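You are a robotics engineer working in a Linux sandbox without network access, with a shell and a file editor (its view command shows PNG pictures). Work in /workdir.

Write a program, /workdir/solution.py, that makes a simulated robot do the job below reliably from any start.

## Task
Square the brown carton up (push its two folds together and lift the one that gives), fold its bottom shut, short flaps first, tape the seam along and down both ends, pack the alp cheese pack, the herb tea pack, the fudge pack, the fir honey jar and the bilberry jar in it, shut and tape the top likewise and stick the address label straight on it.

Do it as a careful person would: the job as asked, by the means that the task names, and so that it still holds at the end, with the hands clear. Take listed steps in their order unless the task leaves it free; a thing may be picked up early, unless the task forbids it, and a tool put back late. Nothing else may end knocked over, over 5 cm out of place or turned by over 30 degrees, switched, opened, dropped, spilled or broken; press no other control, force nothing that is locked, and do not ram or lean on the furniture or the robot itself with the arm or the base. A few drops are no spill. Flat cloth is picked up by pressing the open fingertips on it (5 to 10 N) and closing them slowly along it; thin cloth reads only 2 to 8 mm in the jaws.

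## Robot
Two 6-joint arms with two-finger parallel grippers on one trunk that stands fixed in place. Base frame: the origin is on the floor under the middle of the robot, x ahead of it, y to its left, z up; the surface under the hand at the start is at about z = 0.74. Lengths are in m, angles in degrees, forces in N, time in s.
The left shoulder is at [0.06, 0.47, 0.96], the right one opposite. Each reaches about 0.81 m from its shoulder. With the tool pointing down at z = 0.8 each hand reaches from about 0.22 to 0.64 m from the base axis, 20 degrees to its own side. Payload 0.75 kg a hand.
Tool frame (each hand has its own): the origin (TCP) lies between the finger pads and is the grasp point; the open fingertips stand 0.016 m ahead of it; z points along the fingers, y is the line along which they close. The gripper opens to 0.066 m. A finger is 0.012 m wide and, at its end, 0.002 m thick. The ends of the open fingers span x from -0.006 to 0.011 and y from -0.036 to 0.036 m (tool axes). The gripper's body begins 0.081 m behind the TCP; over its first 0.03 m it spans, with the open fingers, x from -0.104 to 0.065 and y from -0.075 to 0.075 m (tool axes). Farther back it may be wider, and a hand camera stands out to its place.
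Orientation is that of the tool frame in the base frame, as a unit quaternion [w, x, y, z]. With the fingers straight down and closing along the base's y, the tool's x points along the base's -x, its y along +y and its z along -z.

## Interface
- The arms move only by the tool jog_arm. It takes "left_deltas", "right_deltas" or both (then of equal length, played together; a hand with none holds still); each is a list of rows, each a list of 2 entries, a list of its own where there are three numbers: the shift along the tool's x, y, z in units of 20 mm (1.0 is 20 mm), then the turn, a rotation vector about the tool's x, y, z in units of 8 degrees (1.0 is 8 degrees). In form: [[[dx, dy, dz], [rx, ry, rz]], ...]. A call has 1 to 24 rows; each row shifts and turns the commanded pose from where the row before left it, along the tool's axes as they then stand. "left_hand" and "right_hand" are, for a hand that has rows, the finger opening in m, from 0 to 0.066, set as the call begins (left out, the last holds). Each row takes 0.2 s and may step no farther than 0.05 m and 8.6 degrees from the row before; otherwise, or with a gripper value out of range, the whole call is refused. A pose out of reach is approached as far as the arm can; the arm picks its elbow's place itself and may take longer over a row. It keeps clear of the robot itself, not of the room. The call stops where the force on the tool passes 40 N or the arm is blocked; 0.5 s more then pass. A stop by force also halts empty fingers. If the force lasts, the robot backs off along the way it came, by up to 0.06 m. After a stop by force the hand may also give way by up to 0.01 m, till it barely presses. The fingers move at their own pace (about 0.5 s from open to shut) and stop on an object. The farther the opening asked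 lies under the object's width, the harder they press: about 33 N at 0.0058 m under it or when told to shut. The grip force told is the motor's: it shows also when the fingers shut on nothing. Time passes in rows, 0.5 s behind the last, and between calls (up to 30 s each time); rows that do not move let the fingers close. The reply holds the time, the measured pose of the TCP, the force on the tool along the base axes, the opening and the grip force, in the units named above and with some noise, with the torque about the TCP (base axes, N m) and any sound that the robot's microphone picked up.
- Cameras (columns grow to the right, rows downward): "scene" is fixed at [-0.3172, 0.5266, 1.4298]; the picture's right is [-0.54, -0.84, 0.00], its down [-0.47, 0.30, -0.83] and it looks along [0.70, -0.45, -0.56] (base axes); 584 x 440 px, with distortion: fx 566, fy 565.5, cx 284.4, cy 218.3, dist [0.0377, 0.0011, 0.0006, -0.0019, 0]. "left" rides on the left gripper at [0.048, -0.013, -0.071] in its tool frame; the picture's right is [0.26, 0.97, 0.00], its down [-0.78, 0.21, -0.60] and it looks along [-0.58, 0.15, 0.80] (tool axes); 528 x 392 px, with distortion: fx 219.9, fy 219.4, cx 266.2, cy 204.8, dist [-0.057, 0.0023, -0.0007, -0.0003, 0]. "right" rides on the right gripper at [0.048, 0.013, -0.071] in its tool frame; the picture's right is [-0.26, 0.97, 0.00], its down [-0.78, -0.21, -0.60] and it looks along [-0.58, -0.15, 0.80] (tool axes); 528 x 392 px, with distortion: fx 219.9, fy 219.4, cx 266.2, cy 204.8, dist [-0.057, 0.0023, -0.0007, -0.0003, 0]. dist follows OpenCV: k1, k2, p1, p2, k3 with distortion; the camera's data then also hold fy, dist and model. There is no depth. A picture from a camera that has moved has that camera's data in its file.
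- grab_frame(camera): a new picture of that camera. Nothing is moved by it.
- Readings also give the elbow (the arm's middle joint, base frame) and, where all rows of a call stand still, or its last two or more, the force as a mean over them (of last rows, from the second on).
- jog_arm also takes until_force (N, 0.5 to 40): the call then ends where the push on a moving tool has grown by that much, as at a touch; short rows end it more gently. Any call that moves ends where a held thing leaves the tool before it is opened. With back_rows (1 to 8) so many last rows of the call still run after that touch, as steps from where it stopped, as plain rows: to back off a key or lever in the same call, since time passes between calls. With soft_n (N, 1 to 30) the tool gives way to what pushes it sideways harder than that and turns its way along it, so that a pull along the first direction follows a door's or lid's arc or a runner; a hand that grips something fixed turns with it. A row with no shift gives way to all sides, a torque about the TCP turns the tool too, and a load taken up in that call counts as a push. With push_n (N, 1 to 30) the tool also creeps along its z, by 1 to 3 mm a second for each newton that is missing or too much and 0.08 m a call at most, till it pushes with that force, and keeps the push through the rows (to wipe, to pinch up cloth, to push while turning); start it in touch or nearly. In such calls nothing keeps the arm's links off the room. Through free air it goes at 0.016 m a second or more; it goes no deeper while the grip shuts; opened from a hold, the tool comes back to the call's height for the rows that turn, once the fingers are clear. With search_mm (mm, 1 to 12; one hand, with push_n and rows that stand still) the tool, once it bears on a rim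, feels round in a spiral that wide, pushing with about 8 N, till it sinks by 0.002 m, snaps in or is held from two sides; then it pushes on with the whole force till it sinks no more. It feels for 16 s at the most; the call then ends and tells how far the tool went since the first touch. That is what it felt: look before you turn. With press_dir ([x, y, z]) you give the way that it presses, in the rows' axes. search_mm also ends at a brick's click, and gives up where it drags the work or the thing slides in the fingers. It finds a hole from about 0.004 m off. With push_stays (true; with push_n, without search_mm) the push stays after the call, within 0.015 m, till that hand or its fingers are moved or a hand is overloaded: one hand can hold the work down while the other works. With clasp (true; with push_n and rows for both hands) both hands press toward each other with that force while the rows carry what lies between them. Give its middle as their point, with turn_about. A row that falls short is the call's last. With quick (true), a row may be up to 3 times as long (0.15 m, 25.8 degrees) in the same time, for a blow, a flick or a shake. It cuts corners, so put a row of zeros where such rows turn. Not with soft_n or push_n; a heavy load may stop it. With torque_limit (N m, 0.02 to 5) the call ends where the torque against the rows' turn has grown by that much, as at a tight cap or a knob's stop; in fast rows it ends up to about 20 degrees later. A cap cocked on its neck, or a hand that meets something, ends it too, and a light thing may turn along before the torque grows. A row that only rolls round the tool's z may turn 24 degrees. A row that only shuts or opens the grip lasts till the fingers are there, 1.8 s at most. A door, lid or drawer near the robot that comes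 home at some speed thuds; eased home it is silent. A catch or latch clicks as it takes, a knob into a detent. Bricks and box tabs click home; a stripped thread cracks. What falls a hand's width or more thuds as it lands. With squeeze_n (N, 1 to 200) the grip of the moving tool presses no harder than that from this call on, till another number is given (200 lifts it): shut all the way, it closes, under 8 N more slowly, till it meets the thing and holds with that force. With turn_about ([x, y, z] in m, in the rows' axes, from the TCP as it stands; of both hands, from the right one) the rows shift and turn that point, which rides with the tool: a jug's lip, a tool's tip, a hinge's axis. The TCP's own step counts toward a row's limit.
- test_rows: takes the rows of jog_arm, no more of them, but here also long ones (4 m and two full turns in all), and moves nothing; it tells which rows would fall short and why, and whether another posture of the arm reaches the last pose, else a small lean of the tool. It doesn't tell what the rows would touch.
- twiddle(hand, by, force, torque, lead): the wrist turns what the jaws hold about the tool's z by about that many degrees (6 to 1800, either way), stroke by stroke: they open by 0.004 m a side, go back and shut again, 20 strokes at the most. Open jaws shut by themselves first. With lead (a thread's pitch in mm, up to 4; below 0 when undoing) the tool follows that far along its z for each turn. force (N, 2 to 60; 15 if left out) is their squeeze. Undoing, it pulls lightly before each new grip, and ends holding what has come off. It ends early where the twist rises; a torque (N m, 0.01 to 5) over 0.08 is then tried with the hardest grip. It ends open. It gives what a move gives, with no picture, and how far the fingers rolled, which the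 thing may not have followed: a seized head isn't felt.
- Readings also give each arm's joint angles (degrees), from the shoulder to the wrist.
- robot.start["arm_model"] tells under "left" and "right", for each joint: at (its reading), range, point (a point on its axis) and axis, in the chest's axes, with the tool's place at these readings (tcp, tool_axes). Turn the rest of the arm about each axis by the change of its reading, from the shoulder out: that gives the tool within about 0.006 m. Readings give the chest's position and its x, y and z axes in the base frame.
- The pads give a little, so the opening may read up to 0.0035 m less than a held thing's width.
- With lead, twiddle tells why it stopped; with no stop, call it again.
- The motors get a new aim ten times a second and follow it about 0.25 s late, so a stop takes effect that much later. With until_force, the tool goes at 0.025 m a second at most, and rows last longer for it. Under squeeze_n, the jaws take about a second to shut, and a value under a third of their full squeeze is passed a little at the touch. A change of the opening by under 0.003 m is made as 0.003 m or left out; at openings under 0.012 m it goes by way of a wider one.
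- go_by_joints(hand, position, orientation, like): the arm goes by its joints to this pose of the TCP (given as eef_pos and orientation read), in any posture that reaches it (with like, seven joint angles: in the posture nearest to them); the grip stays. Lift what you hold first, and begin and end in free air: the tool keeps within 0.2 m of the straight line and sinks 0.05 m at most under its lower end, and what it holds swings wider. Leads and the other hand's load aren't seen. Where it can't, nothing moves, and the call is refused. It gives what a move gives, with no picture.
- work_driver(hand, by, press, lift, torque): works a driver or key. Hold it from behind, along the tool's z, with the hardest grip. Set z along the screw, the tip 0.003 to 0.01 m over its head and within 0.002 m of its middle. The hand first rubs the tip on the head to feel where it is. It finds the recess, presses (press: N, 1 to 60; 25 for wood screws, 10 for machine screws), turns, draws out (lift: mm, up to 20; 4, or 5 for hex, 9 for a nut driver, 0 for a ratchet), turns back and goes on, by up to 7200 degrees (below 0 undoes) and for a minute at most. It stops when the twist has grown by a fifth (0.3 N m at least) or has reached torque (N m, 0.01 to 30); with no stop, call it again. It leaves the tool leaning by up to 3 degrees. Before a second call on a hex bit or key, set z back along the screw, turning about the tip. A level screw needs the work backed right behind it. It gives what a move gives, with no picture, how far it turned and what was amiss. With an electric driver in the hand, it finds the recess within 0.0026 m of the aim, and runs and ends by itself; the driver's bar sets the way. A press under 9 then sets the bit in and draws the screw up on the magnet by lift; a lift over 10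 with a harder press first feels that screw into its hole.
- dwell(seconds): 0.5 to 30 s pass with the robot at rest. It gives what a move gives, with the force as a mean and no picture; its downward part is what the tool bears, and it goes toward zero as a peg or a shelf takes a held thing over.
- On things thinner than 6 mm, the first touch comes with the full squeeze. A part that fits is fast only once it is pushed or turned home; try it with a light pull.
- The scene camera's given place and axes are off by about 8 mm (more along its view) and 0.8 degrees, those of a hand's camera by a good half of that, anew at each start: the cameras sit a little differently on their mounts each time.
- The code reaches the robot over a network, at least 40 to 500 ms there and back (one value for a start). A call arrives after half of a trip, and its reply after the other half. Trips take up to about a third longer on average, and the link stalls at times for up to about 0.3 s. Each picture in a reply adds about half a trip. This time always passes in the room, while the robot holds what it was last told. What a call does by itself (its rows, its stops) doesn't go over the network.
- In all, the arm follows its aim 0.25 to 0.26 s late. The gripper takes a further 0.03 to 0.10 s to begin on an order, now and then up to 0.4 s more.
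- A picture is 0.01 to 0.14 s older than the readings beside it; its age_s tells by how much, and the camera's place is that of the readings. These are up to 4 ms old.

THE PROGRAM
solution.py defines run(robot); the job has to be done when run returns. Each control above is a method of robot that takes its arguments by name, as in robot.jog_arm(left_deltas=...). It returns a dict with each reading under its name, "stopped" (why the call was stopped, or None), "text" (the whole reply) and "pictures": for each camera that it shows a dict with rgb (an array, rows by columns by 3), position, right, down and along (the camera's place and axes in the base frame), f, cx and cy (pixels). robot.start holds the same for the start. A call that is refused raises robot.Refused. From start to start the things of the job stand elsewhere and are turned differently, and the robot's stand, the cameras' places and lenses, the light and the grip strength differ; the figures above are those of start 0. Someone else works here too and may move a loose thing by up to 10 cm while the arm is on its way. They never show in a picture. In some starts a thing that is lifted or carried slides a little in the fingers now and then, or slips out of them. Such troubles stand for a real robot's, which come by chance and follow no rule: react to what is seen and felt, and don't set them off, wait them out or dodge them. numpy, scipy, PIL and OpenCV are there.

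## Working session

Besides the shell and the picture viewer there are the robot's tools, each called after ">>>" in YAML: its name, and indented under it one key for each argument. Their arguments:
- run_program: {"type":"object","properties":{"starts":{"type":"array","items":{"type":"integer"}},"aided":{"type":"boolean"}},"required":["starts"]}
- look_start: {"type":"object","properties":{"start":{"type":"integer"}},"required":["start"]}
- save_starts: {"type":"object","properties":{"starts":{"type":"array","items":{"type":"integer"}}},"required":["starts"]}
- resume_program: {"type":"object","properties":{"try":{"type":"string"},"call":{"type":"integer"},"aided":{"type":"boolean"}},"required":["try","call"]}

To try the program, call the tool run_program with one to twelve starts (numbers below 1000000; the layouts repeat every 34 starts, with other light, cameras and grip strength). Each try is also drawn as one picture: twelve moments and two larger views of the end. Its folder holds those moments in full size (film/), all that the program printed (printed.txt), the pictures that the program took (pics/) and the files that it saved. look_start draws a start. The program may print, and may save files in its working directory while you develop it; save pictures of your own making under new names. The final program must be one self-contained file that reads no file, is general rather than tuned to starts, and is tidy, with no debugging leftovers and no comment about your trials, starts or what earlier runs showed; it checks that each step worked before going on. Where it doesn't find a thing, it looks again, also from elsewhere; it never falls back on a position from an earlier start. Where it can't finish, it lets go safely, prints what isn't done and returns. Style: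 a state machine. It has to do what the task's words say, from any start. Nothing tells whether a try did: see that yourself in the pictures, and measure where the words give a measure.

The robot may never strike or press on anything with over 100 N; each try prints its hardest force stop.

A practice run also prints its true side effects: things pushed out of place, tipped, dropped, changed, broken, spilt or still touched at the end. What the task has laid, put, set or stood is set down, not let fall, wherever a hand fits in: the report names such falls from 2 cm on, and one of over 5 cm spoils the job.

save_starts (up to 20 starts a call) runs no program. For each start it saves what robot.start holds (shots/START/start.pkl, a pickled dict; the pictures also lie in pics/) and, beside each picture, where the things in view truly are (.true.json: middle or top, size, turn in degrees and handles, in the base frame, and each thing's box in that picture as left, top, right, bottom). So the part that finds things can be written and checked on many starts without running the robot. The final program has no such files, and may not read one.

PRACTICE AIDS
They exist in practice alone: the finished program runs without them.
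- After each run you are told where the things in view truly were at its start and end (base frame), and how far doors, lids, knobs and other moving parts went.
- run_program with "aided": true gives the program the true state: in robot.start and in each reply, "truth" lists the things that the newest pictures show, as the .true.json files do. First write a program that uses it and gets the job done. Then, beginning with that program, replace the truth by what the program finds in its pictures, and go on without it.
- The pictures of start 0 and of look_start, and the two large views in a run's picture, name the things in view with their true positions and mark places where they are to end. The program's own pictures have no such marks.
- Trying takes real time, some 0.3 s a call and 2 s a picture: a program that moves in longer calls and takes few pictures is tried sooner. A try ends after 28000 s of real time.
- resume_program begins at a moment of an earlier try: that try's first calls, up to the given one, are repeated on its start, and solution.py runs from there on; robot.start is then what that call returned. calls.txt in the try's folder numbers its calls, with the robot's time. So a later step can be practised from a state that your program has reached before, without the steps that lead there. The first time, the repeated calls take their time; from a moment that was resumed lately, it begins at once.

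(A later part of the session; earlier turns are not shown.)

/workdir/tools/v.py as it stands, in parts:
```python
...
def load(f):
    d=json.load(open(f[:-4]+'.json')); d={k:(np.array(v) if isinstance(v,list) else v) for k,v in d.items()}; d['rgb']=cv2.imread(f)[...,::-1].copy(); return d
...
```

```bash
cd /workdir; cat src/dev.py; cat exp/j.py exp/r.py; cat tools/off.py; ls runs/070_start0; du -sh runs; df -h . | tail -1
```

```text
# ================================================================ development wrapper
import pickle, time, traceback, io, os
np.set_printoptions(precision=3, suppress=True, linewidth=200)
class Tap:
    def __init__(s, robot):
        s.robot, s.start, s.Refused, s.n, s.truth, s.shots, s.last, s.fresh = robot, robot.start, robot.Refused, 0, {}, [], robot.start, []
        s.keep(robot.start)
    def keep(s, r):
        if 'truth' in r: s.fresh = r['truth']
        for t in r.get('truth') or []: s.truth[t['name']] = dict(t, n=s.n)
        if 'left_eef_pos' in r: s.last = r
    def __getattr__(s, name):
        f = getattr(s.robot, name)
        def call(**k):
            r = f(**k); s.n += 1; s.keep(r)
            if 'left_eef_pos' in r: LOG.append(dict(n=s.n, t=r['time'], truth=r.get('truth'), stopped=r['stopped'], heard=r.get('heard'), text=r['text'][:600] if any('reach' in x for x in r) else '', **{h: dict(pos=r[h+'_eef_pos'], quat=r[h+'_orientation'], q=r[h+'_joint angles'], F=r[h+'_contact_force'], gap=r[h+'_finger_gap'], aim=a.aim.copy(), off=a.offsets.copy(), push=a.push.copy()) for h, a in zip(('left','right'), BODY[0].arms)}))
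            if r.get('heard') and VERBOSE: print('      heard', s.n, r['heard'])
            if name == 'grab_frame':
                b = BODY[0]
                s.shots.append(dict(n=s.n, cam=k['camera'], truth=r.get('truth'), read=[a.read.copy() for a in b.arms], gap=[b.opening(a) for a in b.arms], load=[a.load for a in b.arms], offsets=[a.offsets.copy() for a in b.arms]))
            return r
        return call
class Dump(pickle.Pickler):
    def persistent_id(s, o):
        if isinstance(o, Tap): return 'tap'
        if isinstance(o, type) and globals().get(o.__name__) is o and o.__module__ == Tap.__module__: return o.__name__
class Load(pickle.Unpickler):
    def persistent_load(s, name): return TAP[0] if name == 'tap' else globals()[name]
TAP, BODY, LOG, VERBOSE = [], [], [], False
_init = Body.__init__
def _body(s, robot): BODY[:] = [s]; _init(s, robot)
Body.__init__ = _body
def run(robot):
    TAP[:] = [Tap(robot)]; t0 = time.time()
    try: main(TAP[0])
    except Exception as e: print('EXC', repr(e)[:300], [(f.name, f.lineno) for f in traceback.extract_tb(e.__traceback__)][2:])
    pickle.dump(TAP[0].shots, open('shots.pkl', 'wb')); pickle.dump(LOG, open('log.pkl', 'wb')); print(f'calls {TAP[0].n} real {time.time()-t0:.0f}s cpu {time.process_time():.0f}s'); print(' ' * 6000)

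def say(*a): print(f'[{TAP[0].n} {BODY[0].reply["time"]:.0f}s]',' '.join(' '.join(map(str,a)).split()).replace('[ ','[').replace('. ',' ').replace('.]',']'))
def wall(): return ([t['now'] for t in TAP[0].fresh if t['name'] in('brown carton left wall','brown carton right wall')]+[None])[0]
def true_box():
    T={t['name'][13:]:t for t in TAP[0].fresh or [] if t['name'].startswith('brown carton')}
    V={'back bottom flap':(-.056,0,.08675),'front bottom flap':(-.056,0,-.08675),'back top flap':(.056,0,.08675),'front top flap':(.056,0,-.08675),
       'left bottom flap':(-.052,.12175,0),'right bottom flap':(-.052,-.12175,0),'left top flap':(.052,.12175,0),'right top flap':(.052,-.12175,0)}
    a=[(V[k],T[k]['pivot']) for k in V if k in T]
    if len(a)<3: return 'unseen'
    m=np.array([x[0] for x in a]); w=np.array([x[1] for x in a]); R=Rotation.align_vectors(w-w.mean(0),m-m.mean(0))[0].as_matrix(); c=w.mean(0)-R@m.mean(0)
    ax=[t['axis'] for k,t in T.items() if k[:4] in('back','fron') and 'flap' in k]
    return f"{c} az {wrap(azimuth(vec(*ax[0]))-90,180)+90 if ax else 0:.0f} up {R[2,0]:.2f} "+' '.join(f"{k[0]}{k.split()[1][0].upper()}{t['now']:.0f}" for k,t in sorted(T.items()) if 'now' in t and abs(t['now'])>1.5)
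_found=Carton.found
def found(s,views,*a):
    c,r=_found(s,views,*a); say('  box',c.frame[:3,3],f'az {wrap(azimuth(c.frame[:3,0])-90,180)+90:.0f} sh {c.shear:.0f}',c.upper.round(),f'sup {r.support:.2f}','| true',true_box())
    FITS.append(dict(n=TAP[0].n,k=len(views),frame=c.frame,shear=c.shear,upper=c.upper.copy(),lower=c.lower,before=(s.frame,s.shear,s.upper.copy()),args=a)); return c,r
Carton.found=found; FITS=[]
_find=Thing.find
def find(s,views,*a):
    ok=_find(s,views,*a); t=TAP[0].truth.get(s.name if 'gun' not in s.name else 'red tape gun')
    if len(views)<10 or not ok: say('  thing',s.name,ok and s.place,ok and np.round(s.last,2),t and (t['centre'],t.get('yaw')))
    return ok
Thing.find=find
def drive(robot,resume=None,until='done',state=None,fix=None):
    if resume:
        robot.n=resume[1]; job=Load(open(f'/workdir/runs/{resume[0]}/snap_{resume[1]}.pkl','rb')).load(); BODY[:]=[job.body]
        for a in job.arms:
            for k,v in Arm(a.name).__dict__.items(): a.__dict__.setdefault(k,v)
        if state: job.state=state
        if fix: fix(job)
    else: job=Job(robot)
    try:
        while job.state not in(until,'done'):
            Dump(open(f'snap_{robot.n}.pkl','wb')).dump(job); say(job.state); job.step()
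        Dump(open(f'snap_{robot.n}.pkl','wb')).dump(job); say('end')
    finally:
        pickle.dump(dict(fits=FITS,offsets=[a.offsets for a in job.arms],cams=[(c.correction,c.table_colour) for c in job.cameras.values()]),open('extra.pkl','wb'))
    return job
def true_carton(job):
    T={t['name'][13:]:t for t in TAP[0].fresh or [] if t['name'].startswith('brown carton')}
    V={'back bottom flap':(-.056,0,.08675),'front bottom flap':(-.056,0,-.08675),'back top flap':(.056,0,.08675),'front top flap':(.056,0,-.08675),
       'left bottom flap':(-.052,.12175,0),'right bottom flap':(-.052,-.12175,0),'left top flap':(.052,.12175,0),'right top flap':(.052,-.12175,0)}
    P={'':(0,0,-.08675),'back wall':(0,0,.08675),'left wall':(0,.12175,0),'right wall':(0,-.12175,0)}
    a=[(V[k],T[k]['pivot']) for k in V if k in T]+[(P[k],T[k]['centre']) for k in P if k in T]
    if len(a)<3: return None
    m=np.array([x[0] for x in a]); w=np.array([x[1] for x in a]); R=Rotation.align_vectors(w-w.mean(0),m-m.mean(0))[0].as_matrix(); c=w.mean(0)-R@m.mean(0)
    x=R[:,1]*np.sign(R[:,1]@job.carton.frame[:3,0]); z=R[:,0]*np.sign(R[:,0]@job.carton.frame[:3,2])
    return pose(c,np.column_stack([x,np.cross(z,x),z]))
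def true_gun_frame(job):
    t=[t for t in TAP[0].fresh or [] if t['name']=='red tape gun']
    if not t: return None
    t=t[0]; c=vec(*t['centre']); v=c-vec(*t['handles'][0]); y=-job.right.where[:3,1]
    R=Rotation.align_vectors([unit(v),y],[unit(vec(0.094,0.0163,0)),Y],weights=[10,1])[0].as_matrix()
    return pose(c-R@vec(-0.141,0.051,0.029),R)
def true_gun(job):
    G,C=true_gun_frame(job),true_carton(job)
    if G is None or C is None: return 'unseen'
    b=within(job.carton.frame,carry(job.right.where@job.held,ROLLER))-TOP*Z
    fl=[round(t['now']) for t in TAP[0].fresh if 'flap' in t['name'] and t['name'][13:17] in('back','fron') and ('top' if job.upright else 'bottom') in t['name']]
    return f"true {((within(C,carry(G,ROLLER))-TOP*Z)*1000).round()} own {(b*1000).round()} box {(C[:3,3]*1000).round()} {azimuth(C[:3,0]):.0f} {min(fl+[99])} F {(job.body.force(job.right)@C[:3,:3]).round()} {(job.body.force(job.left)@C[:3,:3]).round()}"
def mark(job): Dump(open(f'snap_{TAP[0].n}.pkl','wb')).dump(job); say('mark')
def true_thing(job, thing):
    t=[t for t in (job.snap('left','right','scene') and 0 or TAP[0].truth.values()) if t['name']==thing.name and t['n']>TAP[0].n-3]; C=true_carton(job)
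    if not t or C is None: return 'unseen'
    return f"{(within(C,vec(*t[0]['centre']))*1000).round()} yaw {wrap(t[0].get('yaw',0)-azimuth(C[:3,0]),180):.0f} box {(C[:3,3]*1000).round()} {azimuth(C[:3,0]):.0f} { {k:v for k,v in t[0].items() if k not in ('name','box','centre','yaw','n','size')} }"
def true_label(job):
    t=[t for t in TAP[0].fresh or [] if t['name']=='address label']; C=true_carton(job)
    if C is None: C=job.carton.frame
    if not t: return 'unseen'
    return f"{((within(C,vec(*t[0]['centre']))-TOP*Z)*1000).round()} yaw {wrap(t[0].get('yaw',0)+90-azimuth(C[:3,0]),180):.0f} tilt {t[0].get('tilt')} {t[0].get('foot_top_z')}"
def main(robot): drive(robot)
def main(robot): drive(robot,('067_start4',570),state='tape')
"""offline access to a run's pictures"""
import sys,glob,json,pickle,time,os
exec(''.join(open(f).read() for f in sorted(glob.glob('/workdir/src/p[0-9]_*.py'))))
np.set_printoptions(precision=3,suppress=True,linewidth=220)
def rawpic(f):
    d=json.load(open(f[:-4]+'.json')); d['rgb']=cv2.imread(f)[...,::-1].copy(); return d
class Rig:
    def __init__(s,run):
        s.dir=f'/workdir/runs/{run}'; s.shots=pickle.load(open(s.dir+'/shots.pkl','rb'))
        files=sorted((f for f in glob.glob(s.dir+'/pics/*.png') if not os.path.basename(f).startswith('000_')),key=lambda f:int(os.path.basename(f).split('_')[0]))
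        s.files=files[len(files)-len(s.shots):]
        s.arms=[Arm('left'),Arm('right')]; s.cams=[Camera('left',s.arms[0]),Camera('right',s.arms[1]),Camera('scene')]
        s.truth={t['name']:t for e in s.shots for t in e['truth'] or []}
    def view(s,k):
        e=s.shots[k]
        for a,q,l in zip(s.arms,e['read'],e['load']): a.read=q; a.load=l
        v=View([c for c in s.cams if c.name==e['cam']][0],rawpic(s.files[k]),s.arms,e['gap']); v.truth={t['name']:t for t in e['truth'] or []}; v.n=e['n']; return v
def flat_true(T):
    c=T['brown carton']; a=c['yaw']+90; return np.r_[(vec(*c['centre'])-0.085*heading(a+90))[:2],a]
def draw(v,shapes,colour=None,col=(255,0,255)):
    im=v.rgb[...,::-1].copy()
    if colour: im=(im*(0.35+0.65*v.likeness(colour)[...,None])).astype(np.uint8)
    im[(v.open==0)&(np.indices(v.open.shape).sum(0)%4==0)]=(160,60,0)
    for sh in shapes:
        f,p,w=rim_marks(sh,0.006); loc=placed(np.linalg.inv(v.frame()),sh); P=np.einsum('nk,nkj->nj',p,loc[f]); u=v.pixels(P)
        ok=(P[:,2]>0.02)&(first_hit(loc,v.rays(u))>P[:,2]-0.006)
        for x,y in u[ok]:
            if 0<=x<im.shape[1]-1 and 0<=y<im.shape[0]-1: cv2.circle(im,(int(round(x*8)),int(round(y*8))),7,col,-1,cv2.LINE_AA,3)
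    return im
def sheet(ims,cols,scale=0.6,name='/workdir/tmp/m.png'):
    w,h=int(528*scale),int(392*scale); ims=[cv2.resize(i,(w,h),interpolation=cv2.INTER_AREA) for i in ims]; ims+=[ims[0]*0]*(-len(ims)%cols)
    cv2.imwrite(name,np.vstack([np.hstack(ims[i:i+cols]) for i in range(0,len(ims),cols)]))
def survey(st):
    cal=pickle.load(open('/workdir/tmp/cal.pkl','rb'))[st]; r=Rig(f'044_start{st}')
    for a,o in zip(r.arms,cal[0]): a.offsets=o
    for c,(k,t) in zip(r.cams,cal[1]): c.correction,c.table_colour=k,t
    r.V=[r.view(k) for k in range(len(r.shots))]; r.flat=cal[2]; r.fix=on_table(*cal[2])@np.linalg.inv(on_table(*flat_true(r.truth))); return r
def crop(v,shapes,centre,size=0.2,out=380,colour=None):
    loc=within(v.frame(),centre); u=v.pixels(loc); k=out/(2*size*v.focus[0]/np.linalg.norm(loc)); M=np.array([[k,0,out/2-k*u[0]],[0,k,out/2-k*u[1]]])
    im=v.rgb[...,::-1]
    if colour: im=(im*(0.35+0.65*v.likeness(colour)[...,None])).astype(np.uint8)
    im=cv2.warpAffine(np.ascontiguousarray(im),M,(out,out),flags=cv2.INTER_CUBIC)
    for sh in shapes:
        f,p,w=rim_marks(sh,size/35); L=placed(np.linalg.inv(v.frame()),sh); P=np.einsum('nk,nkj->nj',p,L[f]); q=v.pixels(P)
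        ok=(P[:,2]>0.02)&(first_hit(L,v.rays(q))>P[:,2]-0.004)
        for x,y in np.clip(q[ok]*k+M[:,2],-99,9999): cv2.circle(im,(int(x*8),int(y*8)),7,(255,255,0),-1,cv2.LINE_AA,3)
    return im
def tiles(ims,cols,name='/workdir/tmp/m.png'):
    ims=list(ims)+[ims[0]*0]*(-len(ims)%cols); cv2.imwrite(name,np.vstack([np.hstack(ims[i:i+cols]) for i in range(0,len(ims),cols)]))
def nearest(V,p,n):
    def cost(v):
        loc=within(v.frame(),p); return np.linalg.norm(loc)/v.focus[0]*220+9*(v.sample(v.open,v.pixels(loc)[None])[0]<.9 or loc[2]<0)+0.2*np.linalg.norm(loc[:2])/np.linalg.norm(loc)
    return sorted(V,key=cost)[:n]
import types
def fake(st,cls):
    sys.path.insert(0,'/workdir/tools'); import layouts as LY
    L=pickle.load(open('/workdir/tmp/lay.pkl','rb'))[st]; T={**L['T'],**LY.layout(st)}; c=cls(types.SimpleNamespace(start=pickle.load(open(f'/workdir/shots/{st}/start.pkl','rb'))))
    o,_,_,a=LY.carton(T); c.flat=np.r_[o,a]; c.loose=[]; c.missing=[]
    for g in c.goods+[c.gun,c.label]:
        t=T.get(g.name if g is not c.gun else 'red tape gun')
        if not t: c.missing.append(g.name); continue
        F=on_table(*t['centre'][:2],t['yaw']+90*(g is c.label))
        if g is c.gun: F=F@pose((0.141,-0.051,0))
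        g.place=np.r_[F[:2,3],wrap(azimuth(F[:3,0]))]; c.loose.append(g)
    foot=T['leaflet']['centre'][0]-0.115 if 'leaflet' in T else 0.66
    c.edge=foot-0.42; c.fixed=[Block.spanning((0,-0.36,-0.1),(0.2,0.36,0.31),pose((foot-0.01,0,TABLE),spin(Y,22)))]
    if L['leaflet'] is not None: c.edge=L['edge']; c.fixed[0].frame=L['leaflet']
    if c.gun.place is None: c.gun.place=c.flat+(0.18,-0.34,0); c.gun.place[2]=0; c.loose.append(c.gun)
    c.gun_home=c.gun.place
    for a in c.arms: a.aim=RESTING.copy()
    return c
class _Load(pickle.Unpickler):
    def persistent_load(s,name): return None if name=='tap' else globals()[name]
def snap(run,n): return _Load(open(f'/workdir/runs/{run}/snap_{n}.pkl','rb')).load()
def say(*a): print(' '.join(' '.join(map(str,a)).split()).replace('[ ','[').replace('. ',' ').replace('.]',']'))
def rig(run):
    r=Rig(run); ex=pickle.load(open(r.dir+'/extra.pkl','rb'))
    for a,o in zip(r.arms,ex['offsets']): a.offsets=o
    for c,(k,t) in zip(r.cams,ex['cams']): c.correction,c.table_colour=k,t
    r.fits=ex['fits']; r.upto=lambda n,k=3:[r.view(i) for i in [i for i,e in enumerate(r.shots) if e['n']<=n][-k:]]; return r
calls.txt
extra.pkl
film
film.png
log.pkl
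pics
printed.txt
shots.pkl
snap_0.pkl
snap_103.pkl
snap_111.pkl
snap_119.pkl
snap_127.pkl
snap_128.pkl
snap_38.pkl
snap_53.pkl
snap_91.pkl
snap_95.pkl
solution.py
1.7G	runs
/dev/vda        252G  3.2G   78G   4% /
```

```bash
cd /workdir; head -c 5000 runs/070_start0/printed.txt | cut -c1-200 | head -50
```

```text
[0 0s] survey
[38 59s] make_room
[41 75s] thing tape gun [0.641 -0.412 0.925] [0.77 0.8 ] ([0.49, -0.364, 0.769], 1.0)
[45 78s] confirm tape gun [0 0.001] 0.83 438
[53 88s] thing tape gun [0.633 -0.445 -6.453] [0.7 0.78] ([0.489, -0.379, 0.769], -7.0)
[53 88s] square
[57 92s] flat [0.424 -0.08 27.428] 0.89
[57 92s] dict_values([(0, 35, 20, 180), (0.018, 0, 0, 0)])
[63 108s] confirm carton [0.001 0 ] 0.83 262
[70 116s] table [0 0 0.002] [0 0 0.001]
[74 121s] ahead 0.0020751566636148223 -0.004569430444335667 [0.519 -0.231 0.757]
[78 128s] lag -0.0021 31.7
[91 160s] true_up
[95 164s] box [0.487 0.093 0.828] az 88 sh 91 [-0 -0 0 0] sup 0.19 | true [0.479 0.001 0.769] az 95 up -0.26 bW155 lW25
[95 164s] box [0.486 0.092 0.828] az 92 sh 93 [-0 -0 -0 0] sup 0.22 | true [0.479 0.001 0.769] az 95 up -0.26 bW155 lW25
[95 164s] flat [0.517 0.085 67.584] 0.07
[95 164s] box [0.481 0.029 0.771] az 95 sh 19 [0 -0 -0 0] sup 0.39 | true [0.479 0.001 0.769] az 95 up -0.26 bW155 lW25
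[95 164s] box [0.48 0.029 0.77 ] az 96 sh 19 [-0 0 -0 0] sup 0.47 | true [0.479 0.001 0.769] az 95 up -0.26 bW155 lW25
[95 164s] box [0.485 0.092 0.802] az 95 sh 44 [-0 -0 0 0] sup 0.30 | true [0.479 0.001 0.769] az 95 up -0.26 bW155 lW25
[95 164s] box [0.485 0.09 0.8 ] az 95 sh 42 [0 -1 0 0] sup 0.33 | true [0.479 0.001 0.769] az 95 up -0.26 bW155 lW25
[95 164s] box [0.509 0.028 0.823] az 111 sh 70 [-0 -0 0 -0] sup 0.19 | true [0.479 0.001 0.769] az 95 up -0.26 bW155 lW25
[95 164s] box [0.51 0.028 0.823] az 111 sh 70 [0 -0 0 -0] sup 0.17 | true [0.479 0.001 0.769] az 95 up -0.26 bW155 lW25
[95 164s] square
[99 170s] box [0.493 0.03 0.773] az 75 sh 21 [-0 0 0 -0] sup 0.20 | true [0.475 0.013 0.755] az 95 up -0.21 bW155 lW25 rW25
[99 170s] box [0.493 0.031 0.776] az 76 sh 23 [-0 0 0 -0] sup 0.21 | true [0.475 0.013 0.755] az 95 up -0.21 bW155 lW25 rW25
[99 170s] flat [0.476 -0.011 4.254] 0.22
[99 170s] box [0.493 0.032 0.775] az 75 sh 23 [-0 -0 0 -0] sup 0.22 | true [0.475 0.013 0.755] az 95 up -0.21 bW155 lW25 rW25
[99 170s] box [0.492 0.033 0.777] az 76 sh 24 [0 0 0 0] sup 0.22 | true [0.475 0.013 0.755] az 95 up -0.21 bW155 lW25 rW25
[99 170s] box [0.481 0.058 0.805] az 74 sh 47 [0 0 -0 0] sup 0.16 | true [0.475 0.013 0.755] az 95 up -0.21 bW155 lW25 rW25
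[99 170s] box [0.481 0.058 0.806] az 74 sh 48 [-0 0 -0 0] sup 0.15 | true [0.475 0.013 0.755] az 95 up -0.21 bW155 lW25 rW25
[99 170s] box [0.393 0.094 0.826] az 91 sh 76 [-0 -0 -0 0] sup 0.15 | true [0.475 0.013 0.755] az 95 up -0.21 bW155 lW25 rW25
[99 170s] box [0.394 0.094 0.826] az 92 sh 77 [0 -0 -0 0] sup 0.12 | true [0.475 0.013 0.755] az 95 up -0.21 bW155 lW25 rW25
While trying to square the carton up: the carton was not found.
[99 170s] TROUBLE [('square', 1526), ('find_lying', 1234)]
[103 182s] square
[107 184s] box [0.502 0.03 0.773] az 80 sh 21 [-0 0 0 0] sup 0.22 | true [0.475 0.013 0.755] az 95 up -0.21 bW155 lW25 rW25
[107 184s] box [0.503 0.03 0.774] az 81 sh 22 [-0 0 0 0] sup 0.23 | true [0.475 0.013 0.755] az 95 up -0.21 bW155 lW25 rW25
[107 184s] flat [0.476 -0.011 4.46 ] 0.23
[107 184s] box [0.494 0.032 0.775] az 75 sh 23 [-0 -0 0 -0] sup 0.23 | true [0.475 0.013 0.755] az 95 up -0.21 bW155 lW25 rW25
[107 184s] box [0.494 0.032 0.777] az 76 sh 24 [-0 0 0 0] sup 0.22 | true [0.475 0.013 0.755] az 95 up -0.21 bW155 lW25 rW25
[107 184s] box [0.494 0.049 0.804] az 74 sh 46 [-0 0 -0 0] sup 0.14 | true [0.475 0.013 0.755] az 95 up -0.21 bW155 lW25 rW25
[107 184s] box [0.492 0.05 0.805] az 74 sh 47 [-0 0 -0 0] sup 0.16 | true [0.475 0.013 0.755] az 95 up -0.21 bW155 lW25 rW25
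[107 184s] box [0.368 0.107 0.824] az 91 sh 71 [0 0 -0 0] sup 0.17 | true [0.475 0.013 0.755] az 95 up -0.21 bW155 lW25 rW25
[107 184s] box [0.368 0.104 0.824] az 93 sh 72 [0 0 -0 0] sup 0.17 | true [0.475 0.013 0.755] az 95 up -0.21 bW155 lW25 rW25
While trying to square the carton up: the carton was not found.
[107 184s] TROUBLE [('square', 1526), ('find_lying', 1234)]
[111 194s] square
[115 196s] box [0.494 0.032 0.774] az 75 sh 22 [-0 0 -0 0] sup 0.19 | true [0.475 0.013 0.755] az 95 up -0.21 bW155 lW25 rW25
[115 196s] box [0.494 0.034 0.777] az 76 sh 24 [-0 0 -0 0] sup 0.21 | true [0.475 0.013 0.755] az 95 up -0.21 bW155 lW25 rW25
[115 196s] flat [0.476 -0.011 4.468] 0.22
```

View /workdir/runs/070_start0/film.png

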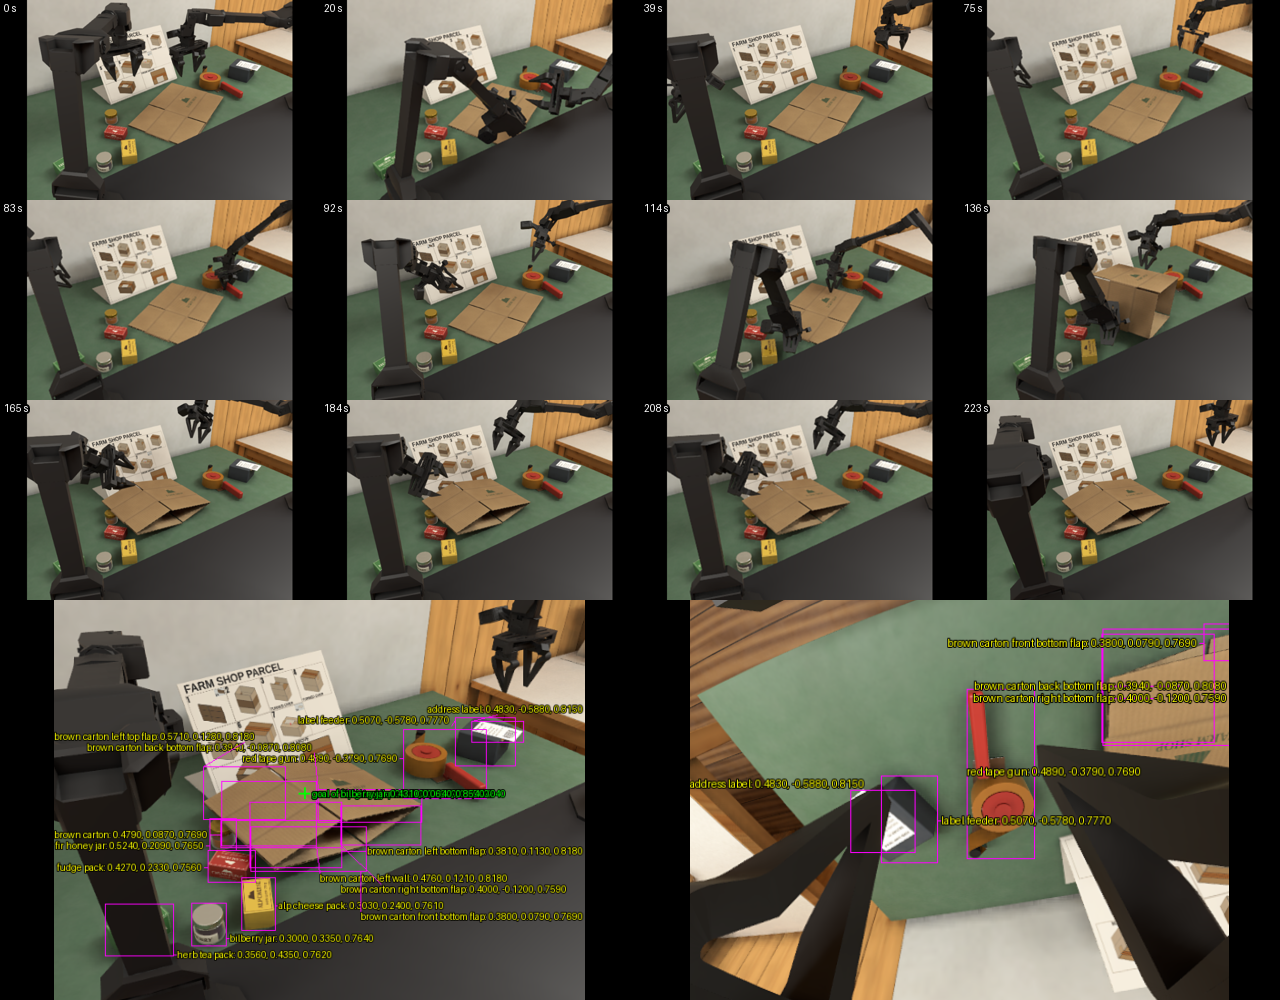

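```bash
cd /workdir; cat > tools/calls.py <<'E'
"""calls.py run first last : readings and truth per call"""
import sys,pickle,numpy as np
np.set_printoptions(precision=3,suppress=True,linewidth=250)
L=pickle.load(open(f'/workdir/runs/{sys.argv[1]}/log.pkl','rb')); a,b=int(sys.argv[2]),int(sys.argv[3]); hs=sys.argv[4].split(',') if len(sys.argv)>4 else ('left','right')
for e in L:
    if a<=e['n']<=b:
        T={t['name'][13:]:t for t in e['truth'] or [] if t['name'].startswith('brown carton')}
        s=' '.join(f"{k[0]}{k.split()[1][0].upper()}{t['now']:.0f}" for k,t in sorted(T.items()) if 'now' in t and abs(t['now'])>1.5)
        c=T.get('')
        print(e['n'],f"{e['t']:.0f}",*[f"{h[0]} {np.array(e[h]['pos'])} F{np.round(e[h]['F']).astype(int)} g{e[h]['gap']*1000:.0f}" for h in hs],c and (c['centre'],c.get('yaw'),c.get('tilt')) or '',s,e['stopped'] or '',e['heard'] or '')
E
python3 tools/calls.py 070_start0 76 93; ls runs/070_start0/film runs/070_start0/pics | head -60 | tr '\n' ' '
```

```text
76 124 l [0.314 0.105 0.752] F[-12  20   2] g0 r [ 0.524 -0.24   0.786] F[ 14 -15  -2] g66 ([0.393, -0.014, 0.742], -63.0, 0) bW173 lW7  
77 126 l [0.315 0.103 0.753] F[-9 15  2] g0 r [ 0.522 -0.237  0.815] F[  8 -13   0] g66 ([0.394, -0.016, 0.743], -63.0, 0) bW163 lW17  
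78 128 l [0.313 0.104 0.751] F[-5  8  0] g0 r [ 0.514 -0.221  0.859] F[ 4 -8  1] g66 ([0.393, -0.015, 0.742], -62.0, 0) bW148 lW32  
79 129 l [0.311 0.108 0.749] F[-1  2  1] g0 r [ 0.505 -0.202  0.888] F[ 3 -5  1] g66 ([0.392, -0.012, 0.742], -62.0, 0) bW137 lW43  
80 130 l [0.309 0.112 0.75 ] F[ 0  0 -6] g0 r [ 0.493 -0.179  0.913] F[ 4 -3  0] g66 ([0.39, -0.01, 0.743], -62.0, 0) bW125 lW55  
81 131 l [0.312 0.107 0.755] F[ 0  1 -3] g0 r [ 0.485 -0.162  0.93 ] F[ 2 -2 -1] g66 ([0.393, -0.015, 0.746], -62.0, 2) bW113 lW67  
82 132 l [0.314 0.103 0.758] F[-1  4  0] g0 r [ 0.475 -0.145  0.942] F[ 1 -2 -2] g66 ([0.395, -0.02, 0.748], -62.0, 3) bW102 lW78  
83 133 l [0.317 0.098 0.761] F[-3  5  1] g0 r [ 0.465 -0.124  0.947] F[5 1 0] g66 ([0.399, -0.024, 0.75], -62.0, 4) bW91 lW89  
84 134 l [0.316 0.098 0.76 ] F[0 0 1] g0 r [ 0.465 -0.124  0.947] F[0 0 0] g66 ([0.398, -0.024, 0.749], -62.0, 3) bW92 lW88  
85 136 l [0.299 0.128 0.806] F[ 1 -1 -4] g0 r [ 0.465 -0.124  0.947] F[ 0  0 -1] g66 ([0.38, 0.01, 0.776], -62.0, 12) bW97 lW83  
86 141 l [0.443 0.309 0.968] F[ 0 -1 -3] g0 r [ 0.465 -0.124  0.947] F[ 1  0 -1] g66 ([0.479, 0.087, 0.769], -85.0, 13) bW155 lW25  
87 147 l [0.337 0.396 1.037] F[ 2 -1 -2] g0 r [ 0.464 -0.123  0.948] F[0 1 0] g66 ([0.479, 0.087, 0.769], -85.0, 13) bW155 lW25  
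88 147 l [0.337 0.396 1.037] F[ 1 -1 -3] g0 r [ 0.464 -0.123  0.948] F[0 0 0] g66 ([0.479, 0.087, 0.769], -85.0, 13) bW155 lW25  
89 153 l [0.338 0.396 1.038] F[ 0 -1 -1] g0 r [ 0.399 -0.002  0.881] F[-3 -4  1] g66 ([0.479, 0.087, 0.769], -85.0, 13) bW155 lW25  
90 156 l [0.338 0.396 1.039] F[ 1  0 -1] g0 r [ 0.4   -0.002  0.881] F[-3 -2  0] g66 ([0.479, 0.087, 0.769], -85.0, 13) bW155 lW25  
91 160 l [0.338 0.396 1.04 ] F[ 0 -1  0] g0 r [ 0.466 -0.126  0.988] F[ 1  1 -2] g66 ([0.479, 0.087, 0.769], -85.0, 13) bW155 lW25  
92 164 l [0.375 0.182 1.015] F[0 0 1] g66 r [ 0.444 -0.159  1.069] F[4 2 0] g66 ([0.479, 0.087, 0.769], -85.0, 13) bW155 lW25  
runs/070_start0/film: 00_0s.png 01_20s.png 02_39s.png 03_75s.png 04_83s.png 05_92s.png 06_114s.png 07_136s.png 08_165s.png 09_184s.png 10_208s.png 11_223s.png  runs/070_start0/pics: 000_left.json 000_left.png 000_right.json 000_right.png 000_scene.json 000_scene.png 008_left.json 008_left.png 009_right.json 009_right.png 011_left.json 011_left.png 012_right.json 012_right.png 015_left.json 015_left.png 016_right.json 016_right.png 018_left.json 018_left.png 019_right.json 019_right.png 022_left.json 022_left.png 023_right.json 023_right.png 025_left.json 025_left.png 026_right.json 026_right.png 027_scene.json 027_scene.png 029_left.json 029_left.png 030_right.json 030_right.png 034_left.json 034_left.png 035_right.json 035_right.png 037_left.json 037_left.png 038_right.json 038_right.png 041_left.json 
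```

```bash
cd /workdir; grep -v ' box \[' runs/070_start20/printed.txt | cut -c1-170 | head -70; python3 tools/calls.py 070_start20 58 82 | cut -c1-200
```

```text
[0 0s] survey
[37 67s] make_room
[40 84s] thing tape gun [0.558 -0.199 6.669] [0.68 0.65] ([0.406, -0.166, 0.769], 7.0)
[44 92s] confirm tape gun [0 0] 0.81 173
[52 107s] thing tape gun [0.578 -0.256 6.898] [0.71 0.87] ([0.424, -0.223, 0.769], 7.0)
[52 107s] square
[56 111s] flat [0.452 0.122 -10.616] 0.95
[56 111s] dict_values([(0, 35, 0, 0), (-0.018, 0, -20, 0)])
[60 117s] confirm carton [-0.002 -0.001] 0.84 178
[66 128s] table [0 0 -0] [0 0 0.001]
[70 134s] ahead 0.008205775770849032 0.013069210657908384 [0.407 -0.032 0.771]
[74 141s] ahead 0.008318349916676055 0.011188123970856247 [0.406 -0.034 0.764]
[78 147s] ahead 0.009074991628698759 0.012786032624734362 [0.407 -0.032 0.772]
[81 153s] ahead 0.009200867792588621 0.012207278705926227 [0.407 -0.033 0.769]
While trying to square the carton up: the folds do not give.
[81 153s] TROUBLE [('square', 1588)]
[85 161s] square
[89 163s] flat [0.444 0.094 -10.31 ] 0.91
[89 163s] dict_values([(0, 35, 0, 0), (-0.018, 0, 0, 0)])
[93 168s] confirm carton [-0 -0.001] 0.76 170
[98 178s] table [0 0 -0] [0 0 0]
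[102 184s] ahead 0.009984633698474805 0.013507257782269048 [0.401 -0.06 0.769]
[106 190s] ahead 0.009344908504113916 0.011580187625474782 [0.398 -0.061 0.761]
[110 197s] ahead 0.009159385422782235 0.012061375177137984 [0.401 -0.061 0.771]
[114 204s] ahead 0.01036866700670587 0.014868469369440801 [0.4 -0.058 0.766]
While trying to square the carton up: the folds do not give.
[114 204s] TROUBLE [('square', 1588)]
[118 212s] square
[122 214s] flat [0.439 0.067 -9.739] 0.86
[122 214s] dict_values([(0, 35, 0, 0), (-0.018, -28, 0, 0)])
[126 219s] confirm carton [-0 0] 0.72 150
[131 228s] table [0 0 -0] [0 0 0]
[135 234s] ahead 0.008817260196306733 0.013940507459870093 [0.412 -0.093 0.769]
[139 241s] ahead 0.010053159727438189 0.010561182886812643 [0.408 -0.096 0.76 ]
[143 247s] ahead 0.008229186064423152 0.013180044859705387 [0.411 -0.094 0.769]
[147 254s] ahead 0.008832730898815352 0.00958419336675627 [0.412 -0.098 0.762]
While trying to square the carton up: the folds do not give.
[147 254s] TROUBLE [('square', 1588)]
[151 262s] square
[155 265s] flat [0.434 0.047 -8.523] 0.88
[155 265s] dict_values([(0, 35, 0, 0), (-0.018, -28, 0, 0)])
[159 270s] confirm carton [-0 0] 0.74 120
[163 278s] table [0 0 0] [0 0 0.001]
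[167 284s] ahead -0.005165282202155091 0.0012073212010376931 [0.411 -0.127 0.761]
[171 291s] lag -0.0017 31.4
[183 326s] true_up
[187 328s] flat [0.404 0.064 0.959] 0.31
[187 328s] square
[191 334s] dict_values([(0.025, 35, -20, 180), (0, 0, 0, 0)])
[195 341s] confirm carton [-0 -0] 0.82 144
[202 354s] ahead 0.0006737869568994698 0.003879962927967797 [0.366 -0.095 0.829]
[213 383s] true_up
[217 386s] flat [0.415 -0.013 3.154] 0.25
[217 386s] square
While trying to square the carton up: the right arm has no way to get there.
[221 392s] TROUBLE [('square', 1533), ('choose', 1138), ('ranked', 1134)]
[225 403s] give_up
Giving up at the carton's bottom, with 0 of 5 goods packed. Not done: square the carton up, and all that follows it.
[226 407s] end
calls 226 real 535s cpu 27s
                                                                                                                                                                          
61 120 l [0.498 0.382 0.813] F[2 0 2] g0 r [ 0.394 -0.074  0.829] F[1 2 0] g66 ([0.466, 0.204, 0.742], -101.0, 0) bW178 lW2  
62 122 l [0.51  0.382 0.821] F[-4  0  1] g0 r [ 0.395 -0.072  0.83 ] F[ 1  1 -1] g66 ([0.466, 0.204, 0.742], -101.0, 0) bW178 lW2  
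63 124 l [0.5   0.344 0.761] F[2 0 2] g0 r [ 0.398 -0.052  0.765] F[-3 -4  2] g66 ([0.466, 0.204, 0.742], -101.0, 0) bW178 lW2  
64 126 l [0.499 0.343 0.758] F[-8  1  6] g0 r [ 0.399 -0.051  0.763] F[-3 -4  2] g66 ([0.466, 0.204, 0.742], -101.0, 0) bW178 lW2  
65 127 l [0.5   0.343 0.757] F[-11   3  12] g0 r [ 0.399 -0.051  0.763] F[-5 -7  8] g66 ([0.466, 0.204, 0.742], -101.0, 0) bW178 lW2  
66 128 l [0.5   0.343 0.758] F[2 1 1] g0 r [ 0.398 -0.052  0.763] F[-2 -1 -2] g66 ([0.466, 0.204, 0.742], -101.0, 0) bW178 lW2  
67 130 l [0.5   0.343 0.758] F[ 2 -1  1] g0 r [ 0.398 -0.052  0.768] F[ 0  0 -3] g66 ([0.466, 0.204, 0.742], -101.0, 0) bW178 lW2  
68 131 l [0.5   0.343 0.758] F[ 2 -1 -1] g0 r [ 0.397 -0.054  0.769] F[ 4  5 -2] g66 ([0.466, 0.204, 0.742], -101.0, 0) bW178 lW2  
69 132 l [0.5   0.343 0.758] F[ 0  1 -1] g0 r [ 0.399 -0.051  0.774] F[-1 -1 -1] g66 ([0.466, 0.204, 0.742], -101.0, 0) bW178 lW2  
70 134 l [0.495 0.327 0.758] F[ 2  0 -1] g0 r [ 0.402 -0.032  0.784] F[-3 -4  2] g66 ([0.464, 0.196, 0.742], -101.0, 0) bW178 lW2  
71 136 l [0.503 0.344 0.76 ] F[-2  0  1] g0 r [ 0.398 -0.051  0.77 ] F[ 4  4 -1] g66 ([0.464, 0.196, 0.746], -101.0, 2) bW178 lW2  
72 137 l [0.504 0.344 0.76 ] F[-2 -1  2] g0 r [ 0.398 -0.052  0.769] F[0 1 4] g65 ([0.464, 0.195, 0.746], -101.0, 2) bW178 lW2  
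73 139 l [0.504 0.344 0.76 ] F[-3  0  1] g0 r [ 0.398 -0.052  0.769] F[-1  0  6] g65 ([0.464, 0.195, 0.746], -101.0, 2) bW178 lW2  
74 141 l [0.496 0.327 0.759] F[ 3  0 -1] g0 r [ 0.402 -0.034  0.777] F[-4 -4  2] g66 ([0.464, 0.196, 0.742], -100.0, 0) bW178 lW2  
75 143 l [0.505 0.344 0.761] F[-3  0  1] g0 r [ 0.397 -0.053  0.77 ] F[ 3  4 -1] g66 ([0.463, 0.194, 0.746], -100.0, 2) bW178 lW2  
76 144 l [0.505 0.344 0.761] F[-3  0  1] g0 r [ 0.397 -0.054  0.772] F[-1 -2 -1] g66 ([0.463, 0.194, 0.744], -100.0, 1) bW178 lW2  
77 145 l [0.506 0.344 0.761] F[-3  0  1] g0 r [ 0.399 -0.054  0.771] F[ 3  4 -2] g66 ([0.463, 0.194, 0.745], -100.0, 1) bW178 lW2  
78 147 l [0.495 0.326 0.758] F[ 3  1 -2] g0 r [ 0.403 -0.033  0.785] F[-3 -4  1] g66 ([0.463, 0.195, 0.742], -100.0, 0) bW178 lW2  
79 149 l [0.505 0.344 0.761] F[-5  1  1] g0 r [ 0.399 -0.052  0.77 ] F[ 4  4 -2] g66 ([0.463, 0.194, 0.746], -100.0, 2) bW178 lW2  
80 151 l [0.505 0.345 0.761] F[-3  0  1] g0 r [ 0.398 -0.053  0.77 ] F[ 4  5 -2] g66 ([0.463, 0.194, 0.746], -100.0, 2) bW178 lW2  
81 153 l [0.495 0.326 0.759] F[0 0 0] g0 r [ 0.403 -0.033  0.782] F[-4 -5  2] g66 ([0.463, 0.195, 0.742], -100.0, 0) bW178 lW2  
82 154 l [0.5   0.324 0.764] F[-2  0  0] g15 r [ 0.403 -0.033  0.783] F[-4 -4  0] g66 ([0.459, 0.177, 0.742], -100.0, 0) bW178 lW2  
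```

View /workdir/runs/070_start20/film.png

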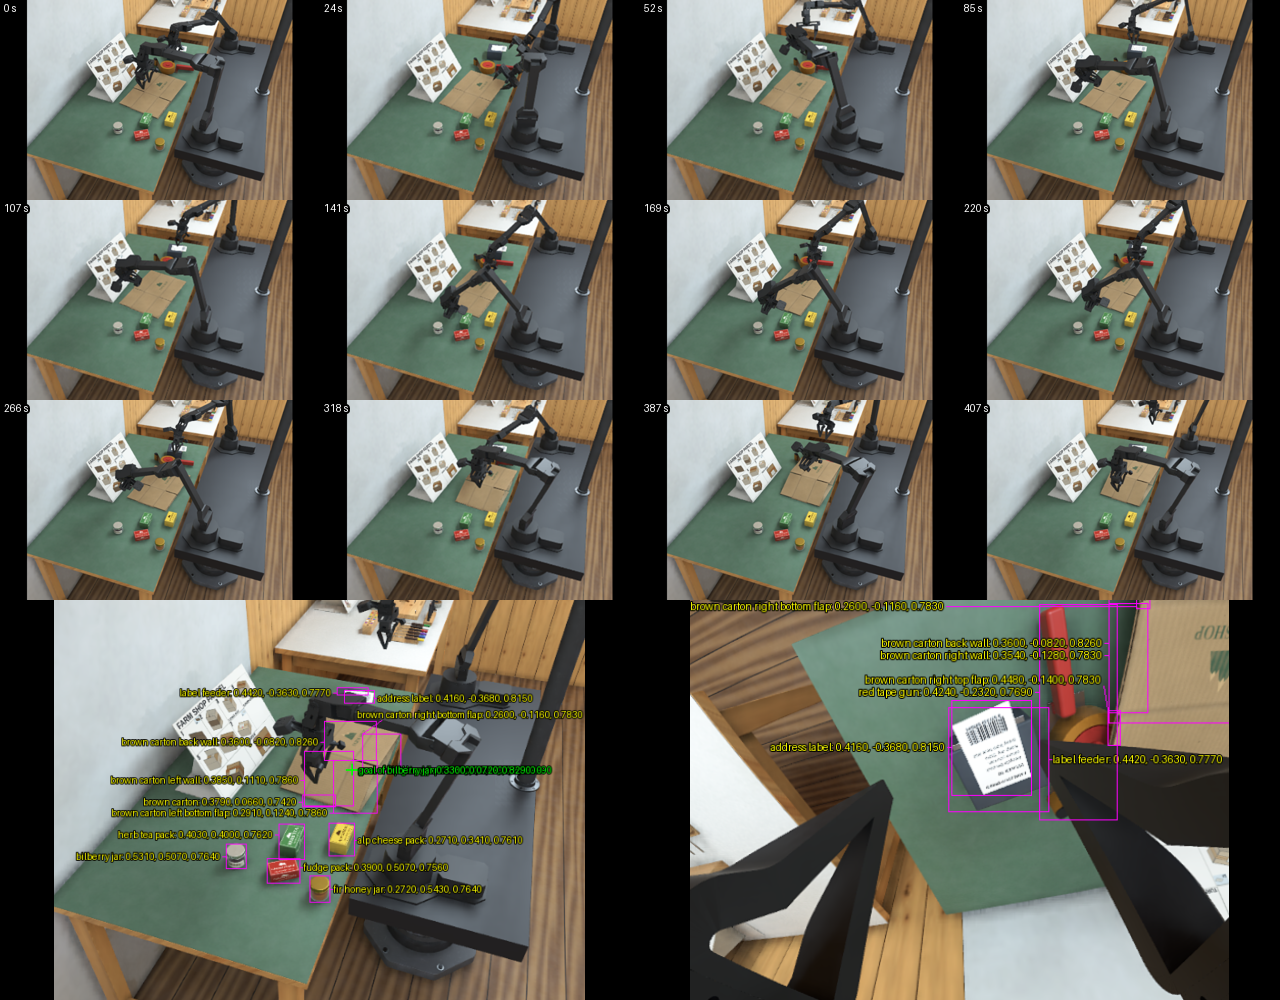

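```bash
cd /workdir; python3 tools/calls.py 070_start20 165 183 | cut -c1-200;  python3 tools/calls.py 070_start20 198 213 | cut -c1-200
```

```text
165 281 l [0.476 0.271 0.758] F[ 3 -2 -2] g0 r [ 0.397 -0.135  0.77 ] F[ 3  4 -3] g66 ([0.446, 0.132, 0.742], -98.0, 0) bW178 lW2  
166 282 l [0.476 0.271 0.758] F[3 0 0] g0 r [ 0.4   -0.133  0.773] F[ 0  0 -2] g66 ([0.446, 0.132, 0.742], -98.0, 0) bW178 lW2  
167 284 l [0.476 0.267 0.758] F[ 0 13  0] g0 r [ 0.406 -0.125  0.775] F[ -6 -17   2] g66 ([0.445, 0.136, 0.742], -100.0, 0) bW178 lW2  
168 286 l [0.476 0.27  0.759] F[ 4 11 -1] g0 r [ 0.407 -0.123  0.783] F[ -2 -12  -2] g66 ([0.446, 0.139, 0.744], -100.0, 1) bW178 lW2  
169 287 l [0.475 0.272 0.759] F[ 5 17 -3] g0 r [ 0.409 -0.121  0.786] F[ -4 -18  -2] g66 ([0.446, 0.141, 0.742], -100.0, 0) bW175 lW5  
170 289 l [0.475 0.272 0.759] F[ 4 14 -2] g0 r [ 0.41  -0.115  0.817] F[ -4 -15  -1] g66 ([0.445, 0.141, 0.742], -100.0, 0) bW164 lW16  
171 291 l [0.474 0.27  0.759] F[3 8 0] g0 r [ 0.407 -0.1    0.86 ] F[-2 -8  0] g66 ([0.444, 0.139, 0.742], -101.0, 0) bW149 lW31  
172 293 l [0.474 0.268 0.758] F[-1  6  4] g0 r [ 0.405 -0.082  0.888] F[-1 -6  0] g66 ([0.444, 0.136, 0.742], -101.0, 0) bW137 lW43  
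173 295 l [0.472 0.266 0.76 ] F[ 4  1 -4] g0 r [ 0.402 -0.06   0.911] F[ 0 -2 -2] g66 ([0.441, 0.134, 0.743], -102.0, 1) bW126 lW54  
174 296 l [0.468 0.245 0.764] F[-4  5  0] g0 r [ 0.398 -0.06   0.926] F[3 2 1] g66 ([0.436, 0.112, 0.745], -102.0, 2) bW115 lW65  
175 298 l [0.463 0.212 0.766] F[-2  4  1] g0 r [ 0.396 -0.071  0.938] F[3 2 1] g66 ([0.43, 0.079, 0.747], -102.0, 2) bW106 lW74  
176 299 l [0.458 0.179 0.766] F[-2  3  0] g0 r [ 0.394 -0.078  0.943] F[1 1 0] g66 ([0.424, 0.045, 0.746], -102.0, 2) bW96 lW84  
177 301 l [0.463 0.179 0.766] F[-2  0  0] g0 r [ 0.392 -0.08   0.942] F[2 1 3] g66 ([0.426, 0.045, 0.745], -104.0, 2) bW98 lW82  
178 303 l [0.466 0.211 0.812] F[ 4  0 -4] g0 r [ 0.392 -0.081  0.941] F[1 0 0] g66 ([0.431, 0.08, 0.773], -103.0, 10) bW103 lW77  
179 308 l [0.374 0.322 0.985] F[ 4 -2  0] g0 r [ 0.391 -0.081  0.94 ] F[ 1  0 -1] g66 ([0.385, 0.142, 0.742], -96.0, 0) bW156 lW24  thud
180 312 l [0.327 0.393 1.04 ] F[ 4 -1  1] g0 r [ 0.39  -0.081  0.94 ] F[1 1 0] g66 ([0.385, 0.142, 0.742], -96.0, 0) bW156 lW24  
181 318 l [0.326 0.393 1.04 ] F[3 0 0] g0 r [0.409 0.057 0.87 ] F[-4 -5  0] g66 ([0.385, 0.142, 0.742], -96.0, 0) bW156 lW24  
182 322 l [0.326 0.393 1.04 ] F[ 2 -1  0] g0 r [0.409 0.058 0.87 ] F[-3 -4  0] g66 ([0.385, 0.142, 0.742], -96.0, 0) bW156 lW24  
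183 326 l [0.326 0.394 1.04 ] F[ 2 -2  0] g0 r [ 0.396 -0.077  0.983] F[4 4 0] g66 ([0.385, 0.142, 0.742], -96.0, 0) bW156 lW24  
198 348 l [0.438 0.279 0.763] F[1 0 2] g0 r [ 0.364 -0.104  0.839] F[ 0 -1  1] g66 ([0.385, 0.142, 0.742], -96.0, 0) bW156 lW24 rW24  
199 349 l [0.437 0.279 0.758] F[0 2 5] g0 r [ 0.364 -0.104  0.839] F[-1 -1  2] g66 ([0.385, 0.142, 0.742], -96.0, 0) bW156 lW24 rW24  
200 350 l [0.437 0.279 0.758] F[-1  2  7] g0 r [ 0.358 -0.11   0.833] F[ 4  4 -2] g66 ([0.385, 0.142, 0.742], -96.0, 0) bW156 lW24 rW24  
201 352 l [0.437 0.279 0.758] F[-2  2  8] g0 r [ 0.362 -0.107  0.839] F[ 0  0 -2] g66 ([0.385, 0.142, 0.742], -96.0, 0) bW156 lW24 rW24  
202 354 l [0.438 0.269 0.758] F[-4  2  0] g0 r [ 0.363 -0.097  0.842] F[-4 -3  1] g66 ([0.386, 0.141, 0.742], -96.0, 0) bW156 lW24 rW24  
203 356 l [0.437 0.264 0.759] F[-3  0  2] g0 r [ 0.365 -0.066  0.885] F[ 1  0 -4] g66 ([0.387, 0.137, 0.742], -97.0, 0) bW156 lW24 rW24  
204 357 l [0.436 0.266 0.763] F[-2 -1  0] g0 r [ 0.365 -0.045  0.91 ] F[ 0  0 -2] g66 ([0.387, 0.137, 0.742], -97.0, 0) bW156 lW24 rW24  
205 359 l [0.435 0.242 0.768] F[-5  1  2] g0 r [ 0.364 -0.047  0.924] F[4 4 0] g66 ([0.385, 0.123, 0.742], -98.0, 0) bW157 lW23 rW23  
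206 360 l [0.433 0.211 0.77 ] F[-3  2  2] g0 r [ 0.363 -0.058  0.937] F[ 4  4 -1] g66 ([0.381, 0.097, 0.742], -99.0, 0) bW157 lW23 rW23  
207 362 l [0.431 0.178 0.771] F[-3  3  5] g0 r [ 0.363 -0.065  0.942] F[ 2  4 -1] g66 ([0.379, 0.063, 0.743], -98.0, 1) bW153 lW27 rW27  
208 363 l [0.432 0.179 0.771] F[-3  0  2] g0 r [ 0.36  -0.069  0.937] F[ 2  2 -1] g66 ([0.379, 0.063, 0.743], -98.0, 1) bW152 lW28 rW28  
209 365 l [0.431 0.211 0.816] F[ 4 -2 -3] g0 r [ 0.36  -0.069  0.937] F[1 2 0] g66 ([0.379, 0.066, 0.742], -97.0, 0) bW152 lW28 rW28  
210 369 l [0.325 0.394 1.041] F[ 4 -2  1] g0 r [ 0.359 -0.069  0.936] F[1 1 0] g66 ([0.379, 0.066, 0.742], -97.0, 0) bW152 lW28 rW28  
211 375 l [0.324 0.394 1.041] F[ 1 -1  0] g0 r [0.375 0.07  0.872] F[-3 -5  0] g66 ([0.379, 0.066, 0.742], -97.0, 0) bW152 lW28 rW28  
212 379 l [0.324 0.394 1.041] F[ 2 -1  0] g0 r [0.375 0.07  0.872] F[-2 -3  0] g66 ([0.379, 0.066, 0.742], -97.0, 0) bW152 lW28 rW28  
213 383 l [0.324 0.395 1.041] F[ 1 -1  0] g0 r [ 0.365 -0.066  0.985] F[ 3  5 -1] g66 ([0.379, 0.066, 0.742], -97.0, 0) bW152 lW28 rW28  
```

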